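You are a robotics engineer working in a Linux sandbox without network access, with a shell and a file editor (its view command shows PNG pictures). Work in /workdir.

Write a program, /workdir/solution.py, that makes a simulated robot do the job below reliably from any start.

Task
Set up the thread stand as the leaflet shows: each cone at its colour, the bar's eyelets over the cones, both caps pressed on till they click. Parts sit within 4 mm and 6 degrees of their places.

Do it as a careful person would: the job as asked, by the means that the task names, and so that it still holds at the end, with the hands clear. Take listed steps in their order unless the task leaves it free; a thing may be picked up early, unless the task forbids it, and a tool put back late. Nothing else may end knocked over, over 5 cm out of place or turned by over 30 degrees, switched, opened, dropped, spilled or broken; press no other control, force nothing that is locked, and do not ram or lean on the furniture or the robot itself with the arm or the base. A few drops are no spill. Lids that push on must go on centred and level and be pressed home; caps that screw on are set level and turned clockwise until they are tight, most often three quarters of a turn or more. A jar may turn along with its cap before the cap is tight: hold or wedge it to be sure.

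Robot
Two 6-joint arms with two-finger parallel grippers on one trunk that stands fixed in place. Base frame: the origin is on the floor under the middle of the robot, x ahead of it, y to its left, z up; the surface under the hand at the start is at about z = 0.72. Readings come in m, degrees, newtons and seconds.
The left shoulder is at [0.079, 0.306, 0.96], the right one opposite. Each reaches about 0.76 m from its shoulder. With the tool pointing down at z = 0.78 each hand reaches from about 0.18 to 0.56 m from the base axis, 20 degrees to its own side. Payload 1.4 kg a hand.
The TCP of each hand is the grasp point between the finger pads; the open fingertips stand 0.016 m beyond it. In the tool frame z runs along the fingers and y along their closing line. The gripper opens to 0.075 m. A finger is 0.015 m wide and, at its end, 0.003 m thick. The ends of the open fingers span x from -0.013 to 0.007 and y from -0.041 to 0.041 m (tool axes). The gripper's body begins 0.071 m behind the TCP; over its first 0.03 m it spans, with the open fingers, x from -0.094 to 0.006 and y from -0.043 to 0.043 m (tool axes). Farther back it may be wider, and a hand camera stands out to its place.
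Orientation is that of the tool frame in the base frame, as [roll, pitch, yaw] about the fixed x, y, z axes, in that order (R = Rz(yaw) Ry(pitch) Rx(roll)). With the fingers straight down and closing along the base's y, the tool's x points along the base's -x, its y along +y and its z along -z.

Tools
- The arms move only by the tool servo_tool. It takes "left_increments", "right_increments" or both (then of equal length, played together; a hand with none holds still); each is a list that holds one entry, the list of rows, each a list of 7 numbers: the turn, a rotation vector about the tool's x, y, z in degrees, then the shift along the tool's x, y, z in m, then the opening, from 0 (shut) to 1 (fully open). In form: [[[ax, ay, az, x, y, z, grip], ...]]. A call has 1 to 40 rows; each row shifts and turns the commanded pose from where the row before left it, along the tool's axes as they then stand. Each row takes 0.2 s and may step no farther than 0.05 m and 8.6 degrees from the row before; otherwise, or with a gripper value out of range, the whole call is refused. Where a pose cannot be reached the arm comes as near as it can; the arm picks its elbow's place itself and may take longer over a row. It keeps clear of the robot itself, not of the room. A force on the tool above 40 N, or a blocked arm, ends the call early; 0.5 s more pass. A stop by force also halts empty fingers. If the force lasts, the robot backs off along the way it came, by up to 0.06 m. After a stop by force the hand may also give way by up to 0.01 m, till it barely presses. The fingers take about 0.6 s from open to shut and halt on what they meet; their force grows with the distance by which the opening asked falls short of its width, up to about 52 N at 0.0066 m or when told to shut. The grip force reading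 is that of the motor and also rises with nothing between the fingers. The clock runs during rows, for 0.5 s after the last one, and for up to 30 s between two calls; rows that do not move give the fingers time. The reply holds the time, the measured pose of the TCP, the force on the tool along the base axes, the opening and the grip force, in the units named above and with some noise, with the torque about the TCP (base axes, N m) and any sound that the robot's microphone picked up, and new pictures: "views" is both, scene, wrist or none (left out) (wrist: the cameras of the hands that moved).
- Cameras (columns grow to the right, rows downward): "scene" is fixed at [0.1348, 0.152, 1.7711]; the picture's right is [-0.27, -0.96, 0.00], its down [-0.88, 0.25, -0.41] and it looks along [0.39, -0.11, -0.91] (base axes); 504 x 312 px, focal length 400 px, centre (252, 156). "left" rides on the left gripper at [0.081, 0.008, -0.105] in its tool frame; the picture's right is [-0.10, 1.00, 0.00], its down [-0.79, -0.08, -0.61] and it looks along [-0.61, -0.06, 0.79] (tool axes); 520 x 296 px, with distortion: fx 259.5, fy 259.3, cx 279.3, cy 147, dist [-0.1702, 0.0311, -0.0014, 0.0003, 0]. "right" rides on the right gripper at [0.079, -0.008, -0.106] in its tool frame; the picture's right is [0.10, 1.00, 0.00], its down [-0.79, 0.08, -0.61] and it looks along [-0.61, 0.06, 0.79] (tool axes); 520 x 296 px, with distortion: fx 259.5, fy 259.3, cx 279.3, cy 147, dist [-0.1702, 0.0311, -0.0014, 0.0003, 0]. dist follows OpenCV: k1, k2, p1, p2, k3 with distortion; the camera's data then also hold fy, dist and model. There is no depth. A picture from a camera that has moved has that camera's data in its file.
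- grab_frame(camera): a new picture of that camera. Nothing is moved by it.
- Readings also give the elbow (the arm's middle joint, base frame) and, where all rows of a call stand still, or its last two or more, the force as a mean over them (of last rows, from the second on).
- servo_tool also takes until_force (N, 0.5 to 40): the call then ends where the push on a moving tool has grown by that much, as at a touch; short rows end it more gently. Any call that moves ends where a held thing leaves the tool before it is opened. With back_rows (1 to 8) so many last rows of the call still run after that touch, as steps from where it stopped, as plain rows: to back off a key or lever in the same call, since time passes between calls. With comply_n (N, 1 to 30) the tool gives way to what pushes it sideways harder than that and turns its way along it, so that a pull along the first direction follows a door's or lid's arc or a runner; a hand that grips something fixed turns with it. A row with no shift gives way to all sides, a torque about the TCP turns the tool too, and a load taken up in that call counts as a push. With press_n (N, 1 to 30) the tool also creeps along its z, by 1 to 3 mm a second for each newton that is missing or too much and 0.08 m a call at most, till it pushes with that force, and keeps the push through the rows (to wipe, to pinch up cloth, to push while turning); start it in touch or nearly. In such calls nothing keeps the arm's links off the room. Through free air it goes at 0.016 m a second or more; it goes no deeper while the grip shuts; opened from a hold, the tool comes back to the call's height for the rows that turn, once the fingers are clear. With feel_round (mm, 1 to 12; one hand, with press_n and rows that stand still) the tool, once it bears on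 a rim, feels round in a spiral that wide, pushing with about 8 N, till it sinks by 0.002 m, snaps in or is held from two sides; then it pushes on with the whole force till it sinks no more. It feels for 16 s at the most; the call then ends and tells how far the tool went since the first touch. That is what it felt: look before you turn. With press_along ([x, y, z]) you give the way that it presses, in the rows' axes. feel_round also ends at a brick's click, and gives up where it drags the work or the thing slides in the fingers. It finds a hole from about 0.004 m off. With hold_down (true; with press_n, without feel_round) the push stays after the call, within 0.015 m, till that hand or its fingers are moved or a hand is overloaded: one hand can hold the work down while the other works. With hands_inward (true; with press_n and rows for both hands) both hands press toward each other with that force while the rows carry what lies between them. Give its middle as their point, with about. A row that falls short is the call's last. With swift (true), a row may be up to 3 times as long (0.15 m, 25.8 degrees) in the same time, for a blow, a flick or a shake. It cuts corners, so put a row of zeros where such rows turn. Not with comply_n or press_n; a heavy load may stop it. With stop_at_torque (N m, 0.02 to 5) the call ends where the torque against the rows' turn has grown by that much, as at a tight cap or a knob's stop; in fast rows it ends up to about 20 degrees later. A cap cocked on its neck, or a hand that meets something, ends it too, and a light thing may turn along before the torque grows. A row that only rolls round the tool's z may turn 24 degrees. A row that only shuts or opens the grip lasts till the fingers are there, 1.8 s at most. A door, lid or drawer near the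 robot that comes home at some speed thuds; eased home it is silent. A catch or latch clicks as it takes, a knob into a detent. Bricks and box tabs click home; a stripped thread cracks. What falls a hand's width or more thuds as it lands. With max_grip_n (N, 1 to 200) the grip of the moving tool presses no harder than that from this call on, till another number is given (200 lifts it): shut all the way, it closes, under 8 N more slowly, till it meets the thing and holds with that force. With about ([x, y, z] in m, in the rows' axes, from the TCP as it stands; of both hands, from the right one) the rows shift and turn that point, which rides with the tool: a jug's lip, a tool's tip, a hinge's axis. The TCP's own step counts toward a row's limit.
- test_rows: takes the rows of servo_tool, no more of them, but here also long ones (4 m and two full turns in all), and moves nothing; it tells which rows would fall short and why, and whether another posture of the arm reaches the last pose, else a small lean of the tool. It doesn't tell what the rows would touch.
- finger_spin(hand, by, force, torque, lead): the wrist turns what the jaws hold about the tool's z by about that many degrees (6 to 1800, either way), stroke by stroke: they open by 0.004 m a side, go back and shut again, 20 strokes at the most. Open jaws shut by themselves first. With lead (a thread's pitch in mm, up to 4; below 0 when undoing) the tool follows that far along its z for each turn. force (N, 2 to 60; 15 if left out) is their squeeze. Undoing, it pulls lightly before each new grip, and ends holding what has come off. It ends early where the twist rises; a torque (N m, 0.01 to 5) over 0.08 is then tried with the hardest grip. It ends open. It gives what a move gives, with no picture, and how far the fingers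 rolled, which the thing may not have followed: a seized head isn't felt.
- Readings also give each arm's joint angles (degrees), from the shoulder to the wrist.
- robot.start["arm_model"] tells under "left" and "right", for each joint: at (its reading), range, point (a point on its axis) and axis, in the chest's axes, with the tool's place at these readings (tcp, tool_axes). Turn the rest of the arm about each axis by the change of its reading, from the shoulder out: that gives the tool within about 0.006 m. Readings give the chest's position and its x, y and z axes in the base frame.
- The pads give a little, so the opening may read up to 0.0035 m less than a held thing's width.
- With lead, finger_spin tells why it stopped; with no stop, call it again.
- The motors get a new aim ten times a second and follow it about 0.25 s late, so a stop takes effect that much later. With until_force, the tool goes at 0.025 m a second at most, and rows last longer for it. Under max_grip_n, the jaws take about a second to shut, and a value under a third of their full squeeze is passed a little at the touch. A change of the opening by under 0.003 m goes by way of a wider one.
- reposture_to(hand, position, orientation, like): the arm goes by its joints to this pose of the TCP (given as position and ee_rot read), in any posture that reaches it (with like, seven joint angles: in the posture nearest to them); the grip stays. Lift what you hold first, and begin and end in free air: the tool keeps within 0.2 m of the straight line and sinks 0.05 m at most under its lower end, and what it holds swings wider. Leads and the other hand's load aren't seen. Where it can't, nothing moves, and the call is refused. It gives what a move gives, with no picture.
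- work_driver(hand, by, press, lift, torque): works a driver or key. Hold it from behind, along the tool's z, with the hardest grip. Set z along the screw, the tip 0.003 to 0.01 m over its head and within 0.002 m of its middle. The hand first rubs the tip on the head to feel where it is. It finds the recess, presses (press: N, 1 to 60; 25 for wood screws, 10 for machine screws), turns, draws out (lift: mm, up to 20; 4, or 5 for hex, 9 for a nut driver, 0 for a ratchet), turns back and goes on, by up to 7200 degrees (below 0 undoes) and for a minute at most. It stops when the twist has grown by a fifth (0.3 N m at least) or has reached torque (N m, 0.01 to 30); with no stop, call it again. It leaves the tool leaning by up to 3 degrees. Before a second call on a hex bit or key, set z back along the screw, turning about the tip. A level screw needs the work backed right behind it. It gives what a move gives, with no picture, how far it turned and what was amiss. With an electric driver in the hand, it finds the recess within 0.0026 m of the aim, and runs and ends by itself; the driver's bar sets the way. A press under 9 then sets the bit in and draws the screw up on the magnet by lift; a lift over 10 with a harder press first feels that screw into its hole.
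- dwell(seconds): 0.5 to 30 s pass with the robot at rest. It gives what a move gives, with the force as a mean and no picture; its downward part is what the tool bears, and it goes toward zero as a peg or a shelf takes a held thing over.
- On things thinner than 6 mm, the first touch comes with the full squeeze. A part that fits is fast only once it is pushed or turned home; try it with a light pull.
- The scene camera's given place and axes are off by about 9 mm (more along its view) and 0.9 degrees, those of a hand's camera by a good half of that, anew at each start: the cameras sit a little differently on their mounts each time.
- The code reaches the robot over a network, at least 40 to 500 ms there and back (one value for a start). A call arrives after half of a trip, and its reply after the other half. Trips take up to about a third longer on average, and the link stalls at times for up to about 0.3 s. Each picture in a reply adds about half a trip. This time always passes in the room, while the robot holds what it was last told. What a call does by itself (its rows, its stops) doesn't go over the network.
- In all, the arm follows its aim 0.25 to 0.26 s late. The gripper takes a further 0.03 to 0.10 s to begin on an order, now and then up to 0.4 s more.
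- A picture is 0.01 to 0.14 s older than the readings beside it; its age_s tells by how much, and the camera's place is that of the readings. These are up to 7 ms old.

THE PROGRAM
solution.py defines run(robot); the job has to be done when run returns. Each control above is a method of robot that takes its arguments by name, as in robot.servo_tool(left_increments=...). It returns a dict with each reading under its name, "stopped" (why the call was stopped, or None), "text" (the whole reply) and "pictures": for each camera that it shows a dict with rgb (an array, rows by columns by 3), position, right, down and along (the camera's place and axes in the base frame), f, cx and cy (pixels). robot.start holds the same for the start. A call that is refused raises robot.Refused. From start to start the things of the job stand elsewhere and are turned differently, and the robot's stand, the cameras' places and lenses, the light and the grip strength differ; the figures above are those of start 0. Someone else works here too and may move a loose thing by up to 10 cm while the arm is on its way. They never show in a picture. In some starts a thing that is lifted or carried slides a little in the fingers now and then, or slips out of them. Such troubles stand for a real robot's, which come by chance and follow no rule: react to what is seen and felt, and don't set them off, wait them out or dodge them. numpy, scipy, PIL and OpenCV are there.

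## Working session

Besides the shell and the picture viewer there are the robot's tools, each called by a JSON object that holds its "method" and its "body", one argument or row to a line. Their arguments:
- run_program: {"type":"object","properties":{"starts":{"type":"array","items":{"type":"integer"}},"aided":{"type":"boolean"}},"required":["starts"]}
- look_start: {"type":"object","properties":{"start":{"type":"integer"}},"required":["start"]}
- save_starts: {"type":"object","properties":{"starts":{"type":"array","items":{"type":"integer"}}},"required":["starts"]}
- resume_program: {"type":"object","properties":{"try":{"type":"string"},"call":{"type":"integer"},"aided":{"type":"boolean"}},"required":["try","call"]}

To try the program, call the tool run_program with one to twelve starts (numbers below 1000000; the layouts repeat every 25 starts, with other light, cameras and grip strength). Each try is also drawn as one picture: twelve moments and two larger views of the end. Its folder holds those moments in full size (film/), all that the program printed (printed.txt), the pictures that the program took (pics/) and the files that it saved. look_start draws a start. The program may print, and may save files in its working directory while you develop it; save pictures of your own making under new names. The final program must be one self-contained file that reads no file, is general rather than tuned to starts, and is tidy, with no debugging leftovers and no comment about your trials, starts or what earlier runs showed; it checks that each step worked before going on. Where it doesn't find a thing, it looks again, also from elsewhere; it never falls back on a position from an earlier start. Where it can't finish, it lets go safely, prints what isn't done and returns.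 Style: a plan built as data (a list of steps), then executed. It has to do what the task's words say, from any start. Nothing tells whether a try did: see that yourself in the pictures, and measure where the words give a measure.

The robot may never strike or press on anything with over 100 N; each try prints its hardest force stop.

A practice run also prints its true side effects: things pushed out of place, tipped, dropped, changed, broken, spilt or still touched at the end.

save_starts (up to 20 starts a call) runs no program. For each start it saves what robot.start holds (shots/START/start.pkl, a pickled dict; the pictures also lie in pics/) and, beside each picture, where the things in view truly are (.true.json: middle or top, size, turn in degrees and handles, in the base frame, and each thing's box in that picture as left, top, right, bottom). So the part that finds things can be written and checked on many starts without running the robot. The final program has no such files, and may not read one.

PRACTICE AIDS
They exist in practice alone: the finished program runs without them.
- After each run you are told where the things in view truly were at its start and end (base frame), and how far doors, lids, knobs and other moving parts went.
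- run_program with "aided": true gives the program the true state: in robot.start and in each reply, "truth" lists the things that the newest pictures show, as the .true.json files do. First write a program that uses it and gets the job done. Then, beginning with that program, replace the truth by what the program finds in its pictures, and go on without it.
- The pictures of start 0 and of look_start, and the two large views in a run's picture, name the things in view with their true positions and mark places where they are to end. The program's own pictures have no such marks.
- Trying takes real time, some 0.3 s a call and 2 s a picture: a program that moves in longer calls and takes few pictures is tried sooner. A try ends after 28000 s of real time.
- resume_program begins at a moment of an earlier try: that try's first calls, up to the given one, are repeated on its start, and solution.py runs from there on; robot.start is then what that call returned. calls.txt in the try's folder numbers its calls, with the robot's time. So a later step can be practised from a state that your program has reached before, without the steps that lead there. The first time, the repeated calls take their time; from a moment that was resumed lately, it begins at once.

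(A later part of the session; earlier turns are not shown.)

```bash
cd /workdir; ls; wc -l src/*.py; ls runs | tail -20
```

```text
__pycache__
ba0.pkl
ba0.py
bases.pkl
build.py
cal1.py
cal2.py
cal3.py
ck.py
dev.py
e1.py
e2.py
e3.py
e4.py
e5.py
e6.py
final_v8.py
final_v9.py
fing.pkl
fing.py
fr.py
harness.py
kin.py
lag.py
lag2.py
lag3.py
leaf0.py
lib.py
lv.py
mv.py
o.txt
ov.py
pics
rl.py
rp.py
runs
sd.py
sheet.py
shfit.py
shots
sm.py
solution.py
src
src_v1
src_v2
src_v3
src_v4
src_v5
src_v6
src_v7
src_v8
src_v9
start0
sub.py
syn.py
syn2.py
t1.py
t10.py
t11.py
t12.py
t13.py
t14.py
t15.py
t16.py
t17.py
t18.py
t19.py
t2.py
t20.py
t21.py
t22.py
t23.py
t24.py
t25.py
t26.py
t27.py
t28.py
t29.py
t3.py
t30.py
t31.py
t32.py
t33.py
t34.py
t4.py
t40.py
t41.py
t42.py
t43.py
t44.py
t45.py
t46.py
t47.py
t48.py
t49.py
t5.py
t50.py
t51.py
t52.py
t6.py
t60.py
t61.py
t62.py
t63.py
t64.py
t65.py
t66.py
t67.py
t7.py
t70.py
t71.py
t72.py
t73.py
t74.py
t8.py
t80.py
t81.py
t82.py
t83.py
t9.py
tab.py
up.py
v
vis.py
vs.py
x1.py
x2.py
x3.py
x4.py
x5.py
x6.py
x7.py
x8.py
   173 src/a_geom.py
   337 src/b_shapes.py
   187 src/c_see.py
   229 src/d_belief.py
   421 src/e_scene.py
    80 src/e_zfallen.py
   187 src/f_move.py
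   246 src/g_plan.py
   616 src/h_job.py
  2476 total
035_start154
035_start155
035_start156
035_start157
035_start158
035_start159
035_start160
035_start161
036_start162
036_start163
036_start164
036_start165
036_start166
036_start167
036_start168
036_start169
036_start170
036_start171
036_start172
036_start173
```

```bash
cd /workdir; tail -60 runs/036_start168/out.txt | cut -c1-220
```

```text
179 aim [-0.01  1.17 -1.56] 0.3 deg
180 held True [-0.3  -0.35 -0.15 -0.11  0.05  0.  ]
181 watched True [-0.36  0.01 -0.02  0.    0.1  -0.  ]
181 engage [ 0.28 -0.22 -8.3 ]
182 lower [0.34 0.22 0.5 ]
185 inspect [True, True]
185 seated True [ 0.39  0.03  0.19  0.06 -0.02  0.  ]
185 CHECKPOINT t=653 real=878
185 == ('mast', 1) direct left (0, 0, 148) cost 0.03 tilt 50 [0.63 0.38 0.72] lean 0
188 grasp off [1.41 0.94 1.75] strain 0.0
189 opening 13.0
191 held True [-0.53  0.53 -0.12  0.21  0.15 -0.  ]
192 watch [ 0.5  -0.18  0.84] 0.2676426434588676 [-0.13  0.47 39.94]
192 watched True [ 0.76 -0.03  0.11 -0.01 -0.15 -0.  ]
194 watched True [ 0.02  0.   -0.01  0.   -0.04  0.  ]
194 aim [-2.16  1.55 -4.69] 0.5 deg
196 watched True [ 0.04  0.   -0.02  0.   -0.03 -0.  ]
196 aim [ 0.61  0.4  -1.47] 0.3 deg
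197 held True [-0.15  0.21 -0.03  0.07  0.04 -0.  ]
198 watched True [-0.11  0.01 -0.01  0.    0.01  0.  ]
198 engage [-0.19 -0.6  -7.77]
199 lower [ 0.47 -0.32  0.27]
202 inspect [True, True]
202 seated True [ 0.08 -0.01 -0.11 -0.09  0.   -0.  ]
202 CHECKPOINT t=710 real=969
202 == ('bar', 0) direct left (-31, 37.5, 7.6) cost 0.55 tilt 30 [0.42 0.03 0.72] lean 0
205 grasp off [ 1.75 -1.51 -0.32] strain 0.0
206 opening 1.6
209 FORCED DROP bar 0.54 [ -2.95   8.22 176.89]
209 mishap in fit: forced
209 MISHAP forced
211 CHECKPOINT t=737 real=1057
211 seek bar [ 0.53 -0.01  0.8 ]
213 look at [ 0.53 -0.01  0.74] right 0 [ 0.4  -0.09  0.96]
214 look at [ 0.56 -0.04  0.78] right -30 [ 0.43 -0.18  0.97]
215 look at [ 0.56 -0.04  0.78] right 40 [ 0.46 -0.2   0.97]
217 look at [0.47 0.02 0.74] left -30 [0.38 0.15 0.96]
218 found True [(array([0.45, 0.02, 0.74]), np.float64(0.010061925859729242), np.int64(2))]
218 CHECKPOINT t=850 real=1436
218 == ('bar', 0) direct left (-31, 37.5, 7.6) cost 0.55 tilt 30 [0.47 0.02 0.73] lean 0
220 grasp off [ 2.36 -2.89  0.87] strain 0.0
221 grasp off [ 1.69 -1.92  1.24] strain 0.0
222 grasp off [ 0.03  0.94 -0.55] strain 0.0
223 opening 1.6
225 TEXT heard: thud
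226 FORCED DROP bar 0.61 [-30.62  11.89 208.88]
226 mishap in fit: forced
226 MISHAP forced
228 CHECKPOINT t=882 real=1504
228 == ('bar', 0) direct left (-31, 37.5, 7.6) cost 1.43 tilt 75 [0.58 0.02 0.84] lean 39
229    misses [('bar', 0.6, 150, 4.4, -1), ('bar', 0.61, 150, 13.0, -1), ('bar', 0.54, 151, 0.6, 0.93)]
230 MISHAP the bar is not where it was
230 CHECKPOINT t=918 real=1552
230 seek bar [ 0.76 -0.32  0.74]
232 look at [ 0.76 -0.32  0.74] right 0 [ 0.54 -0.31  0.9 ]
233 look at [ 0.76 -0.32  0.74] right 60 [ 0.55 -0.39  0.89]
234 look at [ 0.74 -0.29  0.76] right -30 [ 0.53 -0.26  0.92]
235 found True [(array([ 0.76, -0.3 ,  0.75]), np.float64(32.53683259634774), np.int64(2))]
235 CHECKPOINT t=960 real=1625
235 END real=1633
```

```bash
cd /workdir; cat src/h_job.py | head -330
```

```text
# ---------------------------------------------------------------- the job

# A step brings a part to its seat. Heights in mm, over what carries the part: of the seat, and of the tip or rim
# that the part has to pass. It is aimed to within so many mm. A watched part, whose lower end is far from the
# fingers, is seen from the side by the other hand's camera from the first attempt on.
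Step = namedtuple('Step', 'part index height tip within watched', defaults=[False])

PLAN = [
    [Step('pad', i, PLATE, SPINDLE_TOP, 1.8) for i in range(4)],
    [Step('holder', i, PLATE + PAD, SPINDLE_TOP, 1.5) for i in range(4)],
    [Step('cone', i, PLATE + PAD, SPINDLE_TOP, 3.0) for i in (3, 2, 1, 0)],
    [Step('mast', i, PLATE, SOCKET_TOP, 1.0, watched=True) for i in (0, 1)],
    [Step('bar', 0, SHOULDER, MAST_TOP, 1.8)],
    [Step('cap', i, SHOULDER + BAR, MAST_TOP, 1.4) for i in (0, 1)],
]

# Where the hands go to look round: x, y, z, azimuth and tilt.
VIEWS = {
    'right': [(0.36, -0.13, 0.97, 30, 0), (0.40, -0.04, 0.93, 25, 5), (0.46, -0.30, 0.92, 0, 10),
              (0.33, -0.33, 0.94, -25, 0), (0.33, -0.29, 0.97, 0, -5)],
    'left': [(0.36, 0.15, 0.99, -25, 0), (0.42, 0.15, 0.98, 25, 25), (0.42, 0.30, 0.99, 5, 20),
             (0.30, 0.33, 0.98, 20, 5), (0.31, 0.29, 1.02, 0, 0)],
}
MORE_VIEWS = {
    'right': [(0.52, -0.36, 0.90, -12, 25), (0.52, -0.28, 0.90, 8, 25), (0.40, -0.37, 0.90, 12, 0),
              (0.27, -0.2, 0.92, 0, -10), (0.30, -0.02, 0.95, 15, -10)],
    'left': [(0.48, 0.33, 0.98, -10, 20), (0.27, 0.2, 0.98, 0, -10), (0.38, 0.36, 0.98, -20, 0)],
}
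# Places in the stand's frame that are looked at before a mast is carried, and from how many degrees aside.
LOOKOUTS = [(0.03, 0.27, 0), (-0.05, 0.2, 30), (0.03, 0.12, -50), (0.02, 0.04, 0), (0.02, -0.08, 40), (-0.03, -0.1, 0)]
HOVER = 5 * MM
PRESSES = (8, 12, 16, 20, 25)
ASIDES = [np.zeros(3)] * 3 + [(1 + 0.25 * i) * MM * turn(Z, 2.4 * i)[:3, X] for i in range(7)]
SLIDES = ((2.5, 4), (7, 10), (18, 3))  # in mm and degrees, how a part may have shifted in the fingers
MISFITS = [spread(np.array([mm, mm, 10]), np.array([degrees, degrees, 0])) for mm, degrees in ((1, 2), (12, 6))]
MOST_MOVES = 24


class Stuck(Exception):
    """The job can't be finished."""


def view_pose(view):
    return shift(view[:3]) @ pointing(view[3] * DEG, view[4] * DEG)


def entry(step):
    return (step.tip - step.height) * MM


def play_in_hand(grip, mm, degrees):
    """A doubt about a part's pose, given along and about the grip's own level axes."""
    carry = adjoint(shift(np.array(grip.point) * MM) @ turn(Z, (grip.azimuth or 0) * DEG))
    return carry @ spread(mm, degrees * np.array([1, 1, grip.azimuth is not None])) @ carry.T


def slide(grip, mm, degrees):
    """The doubt about a part that may have slid along the pads."""
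    return play_in_hand(grip, mm * np.array([0.8, 0.1, 1]), degrees * np.array([0.2, 1, 0.2]))


def higher(arm, pose, height):
    """The pose raised by this much, if the arm reaches there."""
    return raised(pose, height) if arm.joints_for(raised(pose, height))[1] > 0 else pose


def gripping(arm, grip):
    return max(grip.width - 7, 0.15 * grip.width) < arm.opening / MM < grip.width + 5


class Job:
    def __init__(self, robot):
        self.scene = Scene(robot.start)
        self.mover = Mover(robot, self.scene)
        self.sought, self.shots = set(), []
        self.origin = self.watch = None
        self.trim = np.zeros(3)

    def say(self, *words):
        pass

    def checkpoint(self):
        pass

    # -------- looking round

    def park(self, arm):
        if norm(place_of(arm.pose) - place_of(arm.rest[6])) > 0.08:
            self.mover.travel(arm, arm.rest[6], snap=False)

    def tour(self, views, enough=lambda: False, hunt=()):
        for arm in self.scene.arms:
            for view in views[arm.side]:
                if enough():
                    return
                with contextlib.suppress(Mishap):
                    self.park(self.scene.other(arm))
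                    self.mover.travel(arm, view_pose(view), WIDEST)
                    self.mover.look(arm, hunt=hunt)
                    self.say('view', view, self.scene.lacking())

    def survey(self):
        self.tour(VIEWS, hunt=WANTED)
        self.tour(MORE_VIEWS, lambda: not self.scene.lacking(), WANTED)
        if self.scene.base is None:
            raise Stuck('the stand is not in sight')

    def look_at(self, points, side, distance, focus=None):
        """Looks at the points from about so far, and from about so many degrees aside of the nearer arm."""
        for arm in sorted(self.scene.arms, key=lambda arm: norm(place_of(arm.root) - points.mean(0))):
            facing = bearing(points.mean(0) - place_of(arm.root)) + side * DEG
            with contextlib.suppress(Mishap):
                self.park(self.scene.other(arm))
                pose = viewpoint(self.scene, arm, points, lambda azimuth, dip, away: np.cos(dip - 55 * DEG)
                                 * (1.5 + np.cos(azimuth - facing)) / (abs(away - distance) + 0.25), focus)
                if pose is not None:
                    self.mover.travel(arm, pose, WIDEST)
                    self.say('look at', points.mean(0), arm.side, side, place_of(arm.camera.pose))
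                    return arm, self.mover.look(arm, focus=focus, shifts=MISFITS).get(focus)
        return None, None

    def shot(self, arm):
        return shot_of(self.scene, arm, self.mover.reply['pictures'][arm.side])

    def keep_shots(self):
        """Takes the pictures against which a mast that drops is found again."""
        for x, y, side in LOOKOUTS:
            arm, _ = self.look_at(circle(apply(self.scene.base.pose, (x, y, 0.03)), 0.05), side, 0.4)
            if arm:
                self.shots.append(self.shot(arm))

    def seek(self, kind):
        """Looks for a missing part: round the place where it was last, then everywhere."""
        scene, lead = self.scene, self.scene.leads.pop(kind, None)

        def found():
            for thing in scene.loose(kind):
                if thing in scene.things and thing.sightings < 2 and kind in scene.astray:
                    self.study(thing)
            return kind not in scene.lacking()

        self.say('seek', kind, lead)
        if kind == 'mast':
            self.retrace()
        for side, distance in ((0, 0.3), (60, 0.25), (-60, 0.25)) if lead is not None else ():
            if not found():
                self.look_at(circle((*lead[:2], TABLE + 0.02), 0.05), side, distance)
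        for views in (VIEWS, MORE_VIEWS):
            self.tour(views, found)
        self.say('found', found(), [(t.middle, lean(t.pose) / DEG, t.sightings) for t in scene.loose(kind)])
        scene.leads.pop(kind, None)

    def retrace(self):
        """Takes the kept pictures anew; where a mast has appeared in them, looks at it from close by."""
        scene, pairs = self.scene, []
        for shot in self.shots:
            with contextlib.suppress(Mishap):
                self.park(scene.other(shot.arm))
                self.mover.travel(shot.arm, shot.tool, WIDEST)
                self.mover.look(shot.arm)
                pairs.append((shot, self.shot(shot.arm)))
        pose = fallen_mast(scene, pairs) if 'mast' in scene.lacking() else None
        if pose is not None:
            mast = scene.add('mast', None, pose, spread(np.array([2, 2, 6]), np.array([1.5, 1.5, 0])))
            mast.sightings = 2
            for side in (-30, 40):
                self.look_at(apply(pose, np.outer(STATIONS, UP) * MM), side, 0.24, mast)
                self.say('close', mast in scene.things, mast.misses, mast.middle, mast.pose[:3, 2])

    def study(self, thing):
        """Finds a part anew from close by, which tells better how it lies, and looks from another side too."""
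        points = apply(thing.pose, thing.shape.probes[0][1])
        self.scene.remove(thing)
        for side in (-30, 40):
            self.look_at(points, side, 0.15 + thing.shape.size)
        for other in self.scene.loose(thing.kind):
            other.sightings += norm(other.middle - thing.middle) < 0.03

    # -------- seats

    def kind_for(self, step):
        return self.scene.label_cones()[step.index] if step.part == 'cone' else step.part

    def carrier(self, step):
        """The thing that the part rides on, and the part's pose on it."""
        masts = [self.scene.seated().get(('mast', i)) for i in range(2)]
        if step.part in ('bar', 'cap') and None in masts:
            raise Mishap('a mast is missing')
        if step.part == 'cap':
            return masts[step.index], shift(step.height * MM * UP)
        if step.part == 'bar':
            a, b = (apply(inverse(self.scene.base.pose) @ mast.pose, step.tip * MM * UP) for mast in masts)
            return self.scene.base, shift((a + b) / 2 - entry(step) * UP) @ turn(Z, bearing(a - b) - np.pi / 2)
        x, y = (SOCKET_X, SOCKETS[step.index]) if step.part == 'mast' else (0, SPINDLES[step.index])
        return self.scene.base, shift(np.array([x, y, step.height]) * MM)

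    def seat(self, step):
        carrier, local = self.carrier(step)
        return carrier.pose @ local

    def offsets(self, step, thing):
        """Where the part's openings are, from the tips that they have to meet."""
        holes = np.array([(0, y, 0) for y in (SOCKETS if step.part == 'bar' else (0,))]) * MM
        return apply(thing.pose, holes) - apply(self.seat(step), holes + entry(step) * UP)

    def sits(self, step, thing):
        off = self.offsets(step, thing) + entry(step) * UP
        return norm(off, axis=1).max() < 3.5 * MM and lean(thing.pose) < 5 * DEG

    def tool_for(self, arm, step, offset):
        """The tool's pose that holds the part upright, at this offset from the tips."""
        seat, thing = self.seat(step), arm.held
        goal = shift(apply(seat, entry(step) * UP) + offset)
        return goal @ turn(Z, heading(seat if step.part == 'bar' else thing.pose)) @ inverse(thing.local)

    # -------- taking and leaving

    def sight(self, arm, thing):
        """Looks at a part that is about to be taken; it may have been moved meanwhile."""
        shifts = [on_table(thing.shape, thing.pose, mm) for mm in (4, 12)]
        verdict = self.mover.look(arm, focus=thing, shifts=shifts).get(thing)
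        if verdict is False:
            self.scene.lose(thing)
            self.mover.look(arm)
        if thing not in self.scene.things:
            raise Mishap(f'the {thing.kind} is not where it was')

    def reach_for(self, move):
        """Brings the open fingers round the part."""
        arm, thing, grip = move.arm, move.thing, move.grip
        self.park(self.scene.other(arm))
        over = backed_off(thing.pose @ move.hold)
        top = apply(thing.pose, thing.shape.hull)[:, 2].max()
        height = 0 if thing.kind == 'mast' else np.clip(top + 0.035 - place_of(over)[2], 0, 0.03)
        self.mover.travel(arm, higher(arm, over, height), gape(grip))
        self.sight(arm, thing)
        trim = np.zeros(3)
        for attempt in range(6):
            goal = shift(trim) @ thing.pose @ move.hold
            way = [backed_off(goal, 0.015), goal] if attempt else [goal]
            q, room = arm.joints_for(blended(arm.pose, thing.pose @ move.hold, np.linspace(0.2, 1, 5)))
            if room.min() < -6 * DEG or self.scene.clearance(arm, q, gape(grip), [thing]).min() < -4 * MM:
                raise Mishap(f'the way to the {thing.kind} is not free')
            self.mover.glide(arm, *way, free=thing.kind != 'pad', snap=True)
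            self.sight(arm, thing)
            off = place_of(arm.pose) - place_of(thing.pose @ move.hold)
            self.say('grasp off', off / MM, 'strain %.1f' % (norm(arm.strain) / DEG))
            level = -grip.leeway[0] < off[2] / MM < grip.leeway[1] + 0.2 * attempt
            if level and norm(off[:2]) < (2.8 + 0.3 * attempt) * MM:
                return
            if norm(arm.strain) > 1.5 * DEG:
                break
            trim = np.clip(trim - 0.6 * off, -8 * MM, 8 * MM)
        if norm(off) > 6 * MM:
            raise Mishap(f'the fingers did not get round the {thing.kind}')

    def pick(self, move):
        arm, thing, grip, belief = move.arm, move.thing, move.grip, self.scene.belief
        belief.spin(thing, heading(inverse(thing.pose) @ move.pick))
        thing.tries += 1
        self.scene.letdowns.append(thing.pose @ move.hold)
        self.reach_for(move)
        self.mover.set_grip(arm, 0, max_grip_n=grip.force)
        self.say('opening', arm.opening / MM)
        if not gripping(arm, grip):
            belief.loosen(thing, on_table(thing.shape, thing.pose, 4))
            raise Mishap(f'the fingers missed the {thing.kind}')
        self.origin = thing.pose
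        self.centre(arm, thing, grip)
        belief.attach(thing, arm)
        belief.loosen(thing, play_in_hand(grip, 0.3, 0.6))
        arm.held, arm.hold = thing, grip

    def centre(self, arm, thing, grip):
        """The closing fingers have drawn the part to their middle."""
        belief = self.scene.belief
        point = np.array(grip.point) * MM
        turns = np.array([2, 0.3, 2]) if lies(thing.pose) or grip.azimuth is not None else np.array([1, 0.3, 2])
        belief.loosen(thing, play_in_hand(grip, np.array([0.6, 3, 0.1]), turns))
        local = inverse(arm.pose) @ thing.pose
        across = local[1, :3]
        slope = np.r_[across, np.cross(point, across)]
        centred = shift((0, -apply(local, point)[1], 0)) @ local
        belief.absorb(arm, thing, centred, np.outer(slope, slope) / (0.5 * MM) ** 2)

    def lift(self, arm):
        height = lift_height(self.scene, arm.held)
        if height:
            self.mover.glide(arm, raised(arm.pose, height))
        if not gripping(arm, arm.hold):
            raise Mishap(f'the {arm.held.kind} has slipped')

    def glance(self, eye, arm):
        """Looks with either hand's camera at the part that the arm holds."""
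        before = arm.held.local
        verdicts = self.mover.look(eye, focus=arm.held, shifts=[slide(arm.hold, *size) for size in SLIDES])
        self.say('held' if eye is arm else 'watched', verdicts.get(arm.held), to_twist(inverse(before) @ arm.held.local) * UNITS)
        return verdicts.get(arm.held)

    def check_hold(self, arm):
        """Looks at the part in the hand, which may have slid or dropped out."""
        self.scene.belief.loosen(arm.held, slide(arm.hold, 0.15, 0.2))
        if self.glance(arm, arm) is False or not gripping(arm, arm.hold):
            raise Mishap(f'the {arm.held.kind} has slipped')
        if self.watch:
            self.glance(self.watch, arm)

    def withdraw(self, arm):
        """Opens the fingers a little, at a second try if the first is stopped, and draws them back."""
        opening = arm.opening + 0.012
        try:
            self.mover.set_grip(arm, opening)
        except Mishap:
            self.mover.set_grip(arm, opening)
        self.mover.glide(arm, backed_off(arm.pose, 0.035), snap=True)

    def let_go(self, arm, parent):
        self.scene.belief.attach(arm.held, parent)
        arm.held = None
        self.withdraw(arm)

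    def lower(self, arm, goal):
        """Takes the held part down to a pose, or as far as it goes."""
        thing = arm.held
        for _ in range(3):
            before = thing.middle[2]
            self.mover.glide(arm, goal @ inverse(thing.local))
            left = thing.middle[2] - apply(goal, thing.shape.middle)[2]
```

```bash
cd /workdir; sed -n 331,620p src/h_job.py
```

```text
            self.say('lower', (place_of(thing.pose) - place_of(goal)) / MM)
            if left < 3 * MM or before - thing.middle[2] < 0.5 * MM:
                return

    def put_down(self, arm, spot, check=True):
        """Sets the held part down."""
        thing = arm.held
        self.lift(arm)
        self.mover.travel(arm, raised(spot, 0.04 if thing.kind == 'mast' else 0.025) @ inverse(thing.local))
        if check:
            self.check_hold(arm)
        self.lower(arm, raised(spot, -MM))
        self.let_go(arm, None)
        pose = shift((thing.middle - apply(spot, thing.shape.middle)) * (1, 1, 0)) @ spot
        self.scene.belief.reset(thing, None, pose, on_table(thing.shape, pose, 2.5))
        thing.tries = 0
        self.sight(arm, thing)

    def rake(self, arm, thing, azimuth, dip, length):
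        """Lays the held bar's last wire behind the thing and draws it nearer."""
        def tool(height, back=0):
            hook = hooking(arm.hold, thing, azimuth, dip)
            return raised(drawn(hook, azimuth, back), height) @ inverse(arm.held.local)

        over = apply(thing.pose, thing.shape.hull)[:, Z].max() - TABLE + 0.02
        self.lift(arm)
        self.mover.travel(arm, tool(over + 0.01, length))
        self.check_hold(arm)
        self.mover.glide(arm, tool(over), free=True, snap=True)
        self.check_hold(arm)
        self.say('hook', to_twist(inverse(tool(over)) @ arm.pose) * UNITS)
        for back in (0, length):
            self.mover.glide(arm, tool(-5 * MM, back), pace=4 * MM)
            self.say('hook', to_twist(inverse(tool(0, back)) @ arm.pose) * UNITS)
        self.mover.glide(arm, tool(over + 0.01, length - HOOK_GAP))
        pose = drawn(thing.pose, azimuth, length - 1.5 * HOOK_GAP)
        self.scene.belief.reset(thing, None, pose, on_table(thing.shape, pose, 6))
        thing.tries = 0

    # -------- fitting a part

    def post_watch(self, arm, step):
        """Sends the other hand to where its camera sees the held part's lower end from the side."""
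        other, mouth = self.scene.other(arm), apply(self.seat(step), entry(step) * UP)
        points = np.concatenate([circle(mouth + height * UP, 0.015) for height in (-0.012, 0.002)])
        facing = heading(arm.held.pose)
        pose = viewpoint(self.scene, other, points, lambda azimuth, dip, away:
                         (0.3 + np.abs(np.sin(azimuth - facing))) * np.sqrt(np.cos(dip)) / (away + 0.1))
        if pose is not None:
            with contextlib.suppress(Mishap):
                self.mover.travel(other, pose, WIDEST)
                self.say('watch', place_of(pose), norm(place_of(other.camera.pose) - mouth), self.offsets(step, arm.held)[0] / MM)
                self.glance(other, arm)
                self.watch = other

    def aim(self, arm, step, aside):
        """Holds the part just over the tips, and aside of them as told."""
        for attempt in range(5):
            goal = self.tool_for(arm, step, aside + self.trim + HOVER * UP)
            low = self.offsets(step, arm.held)[:, 2].min() < HOVER + 6 * MM
            self.mover.glide(arm, *[raised(goal, 10 * MM)] * int(low), goal, pace=4 * MM, free=True)
            if self.watch:
                self.glance(self.watch, arm)
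            off = self.offsets(step, arm.held) - aside - HOVER * UP
            self.trim = np.clip(self.trim - 0.5 * off.mean(0), -8 * MM, 8 * MM)
            self.say('aim', off[0] / MM, '%.1f deg' % (lean(arm.held.pose) / DEG))
            if norm(off[:, :2], axis=1).max() < (step.within + 0.2 * attempt) * MM and off[:, 2].max() < 4 * MM:
                return

    def engage(self, arm, step, aside):
        """Goes down over the tips, and pushes more where they have begun to enter. True if the part has gone on."""
        depth = reach = min(10 * MM, entry(step))
        for push in range(3):
            self.mover.glide(arm, self.tool_for(arm, step, aside + self.trim - depth * UP), pace=2.5 * MM, snap=True)
            self.check_hold(arm)
            off = self.offsets(step, arm.held)
            sunk, beside = -off[:, 2].max(), norm(off[:, :2], axis=1).max()
            self.say('engage', off[0] / MM)
            if self.mover.clicked or sunk > 0.55 * reach:
                return self.mover.clicked or beside < 7 * MM
            if sunk > 2 * MM and beside < 3.5 * MM:
                depth += 4 * MM
            elif push or beside > 5 * MM:
                break
        return False

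    def press(self, arm, forces, home):
        """Presses the held part down, harder each time, till it is home."""
        if not home():
            for force in forces:
                self.mover.bear(arm, place_of(arm.held.pose), force)
                self.say('press', force, place_of(arm.held.pose) / MM, self.mover.reply[arm.side + '_wrist_force'])
                if home():
                    break
            self.mover.bear(arm, place_of(arm.held.pose), 0)

    def thread_on(self, arm, step):
        """Carries the held part over its seat, and takes it down onto it."""
        thing = arm.held
        self.lift(arm)
        (cost,), (put,) = rate_seat(self.scene, arm, arm.hold, inverse(thing.local)[None], self.seat(step), entry(step))
        if not np.isfinite(cost):
            raise Mishap(f'the {thing.kind} lies badly in the hand')
        over = raised(put, entry(step) + 0.018) @ inverse(thing.local)
        self.mover.travel(arm, higher(arm, over, 0.022 * step.watched))
        self.check_hold(arm)
        self.trim = np.zeros(3)
        for attempt, aside in enumerate(ASIDES):
            if attempt == (0 if step.watched else 2):
                self.post_watch(arm, step)
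            self.aim(arm, step, aside)
            if self.engage(arm, step, aside):
                break
        else:
            raise Mishap(f'the {thing.kind} does not go on')
        if not self.mover.clicked:
            self.lower(arm, self.tool_for(arm, step, -(entry(step) + MM) * UP) @ thing.local)

        def over_seat():
            return self.offsets(step, thing)[:, 2].max() + entry(step)

        if step.part == 'cap':
            self.press(arm, PRESSES, lambda: self.mover.clicked)
        else:
            self.press(arm, PRESSES[:2], lambda: over_seat() < 7 * MM)
        if not self.mover.clicked and (step.part == 'cap' or over_seat() > 12 * MM):
            raise Mishap(f'the {thing.kind} does not go home')

    def fit(self, arm, step):
        """Seats the held part, lets go and looks whether it sits."""
        thing, scene = arm.held, self.scene
        scene.nooks[thing.kind] = [self.carrier(step)]
        for tries_left in (2, 1, 0):
            try:
                self.thread_on(arm, step)
                break
            except Mishap as mishap:
                self.say('mishap in fit:', mishap)
                if self.mover.clicked:
                    break
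                if not tries_left or not gripping(arm, arm.hold):
                    raise
                print(f'Trying again ({step.part}): {mishap}.')
        carrier, local = self.carrier(step)
        self.let_go(arm, carrier)
        local = local if step.part == 'bar' else local @ turn(Z, heading(thing.local))
        doubt = spread(np.array([0.5, 0.5, 2]), np.array([0.7, 0.7, 0.3 * (step.part == 'bar')]))
        scene.belief.reset(thing, carrier, local, doubt)
        if self.mover.clicked:
            self.accept(step, thing)
        self.inspect(arm, thing)
        self.say('seated', True, to_twist(inverse(local) @ thing.local) * UNITS)

    def inspect(self, arm, thing):
        """Looks how a part stands that has been let go, also from elsewhere if there is any doubt."""
        verdicts = [self.mover.look(eye, focus=thing, shifts=MISFITS).get(thing) for eye in (arm, self.watch) if eye]
        self.say('inspect', verdicts)
        seen = True in verdicts and False not in verdicts
        for side in (40, -40):
            if not seen and thing in self.scene.loose():
                _, seen = self.look_at(apply(thing.pose, thing.shape.probes[0][1]), side, 0.2, thing)
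        if not seen and thing.seat is None:
            self.scene.lose(thing)
            raise Mishap(f'the {thing.kind} is not seen at its seat')

    def accept(self, step, thing):
        thing.seat = step
        self.scene.nooks.pop(thing.kind, None)
        self.mover.clicked = False

    # -------- the plan

    def free_hands(self):
        """After a mishap: a part that is still held goes back to where it was, and the hands open and draw back."""
        for arm in self.scene.arms:
            with contextlib.suppress(Mishap):
                if arm.held is not None and gripping(arm, arm.hold):
                    self.put_down(arm, self.origin, check=False)
            if arm.held is not None:
                self.scene.astray.add(arm.held.kind)
                self.scene.lose(arm.held)
                arm.held = None
            with contextlib.suppress(Mishap):
                if arm.grip == 0:
                    self.withdraw(arm)
                    self.mover.look(arm)

    def undone(self, steps):
        return [step for step in steps if step[:2] not in self.scene.seated()]

    def open_steps(self):
        """The steps that are left of the first unfinished stage; a cap is done only by its click."""
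        for stage in PLAN:
            for step in self.undone(stage):
                for thing in self.scene.loose(self.kind_for(step)):
                    if step.part != 'cap' and self.sits(step, thing):
                        self.accept(step, thing)
                        break
            if self.undone(stage):
                return self.undone(stage)
        return []

    def choose_among(self, steps, parts):
        """The first step for which there is a fair move with one of the parts, else the one with the cheapest."""
        options = [(NO_MOVE, steps[0])]
        for effort, step in itertools.product(range(3), steps):
            things = [thing for thing in parts if thing.kind == self.kind_for(step)]
            if things:
                options.append((best_move(self.scene, things, self.seat(step), entry(step), effort), step))
                if options[-1][0].cost < FAIR_COST + effort:
                    break
        return min(options, key=lambda option: option[0].cost)

    def choose(self, steps):
        """The next move and its step. Parts that have dropped onto the stand go first, and far caps before the bar."""
        scene = self.scene
        move, step = self.choose_among(steps, list(filter(scene.dropped_on_plate, scene.loose())))
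        if move is NO_MOVE:
            move, step = self.choose_among(steps, scene.loose())
        kinds = ['cap'] if step.part == 'bar' else [self.kind_for(other) for other in steps if move.cost > FAIR_COST]
        raking = best_rake(scene, [thing for thing in scene.loose() if thing.kind in kinds and too_far(scene, thing)])
        return move if raking is NO_MOVE else raking, step

    def advance(self, steps):
        """Makes one move toward one of the steps, or looks for a part that is missing."""
        scene = self.scene
        missed = [kind for kind in scene.lacking() if kind in scene.leads]
        if missed:
            return self.seek(missed[0])
        if steps[0].part == 'mast' and not self.shots:
            self.keep_shots()
        move, step = self.choose(steps)
        if move is NO_MOVE:
            kind = self.kind_for(steps[0])
            if kind in self.sought:
                raise Stuck(f'no {kind} is in sight and in reach')
            self.sought.add(kind)
            scene.astray.add(kind)
            for thing in scene.loose(kind):
                scene.lose(thing)
            return self.seek(kind)
        self.say('==', step[:2], 'direct' if move.spot is None else ('relay', place_of(move.spot), lean(move.spot) / DEG), move.arm.side, move.grip.point, 'cost %.2f' % move.cost, 'tilt %.0f' % (np.arccos(-move.hold[2, 2]) / DEG), place_of(move.thing.pose), 'lean %.0f' % (lean(move.thing.pose) / DEG))
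        self.pick(move)
        self.sought.clear()
        self.mover.clicked, self.watch = False, None
        if move.stroke:
            self.rake(move.arm, *move.stroke)
        if move.spot is None:
            self.fit(move.arm, step)
        else:
            self.put_down(move.arm, move.spot)
        scene.letdowns.pop()

    def assemble(self):
        moves = Counter()
        while steps := self.open_steps():
            part = steps[0].part
            moves[part] += 1
            if moves[part] > MOST_MOVES:
                raise Stuck(f'the {part} step failed again and again')
            self.checkpoint()
            try:
                self.advance(steps)
            except Mishap as mishap:
                self.say('MISHAP', mishap)
                print(f'Trying again ({part}): {mishap}.')
                self.free_hands()

    def work(self):
        try:
            if self.scene.base is None:
                self.survey()
            self.assemble()
        except Stuck as reason:
            undone = [f'{step.part} {step.index + 1}' for step in self.undone(itertools.chain(*PLAN))]
            print(f'Stopped, as {reason}. Not done: {", ".join(undone)}.')
        for arm in self.scene.arms:
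            with contextlib.suppress(Mishap):
                self.park(arm)


UNITS = np.array([1e3] * 3 + [1 / DEG] * 3)


def run(robot):
    Job(robot).work()
```

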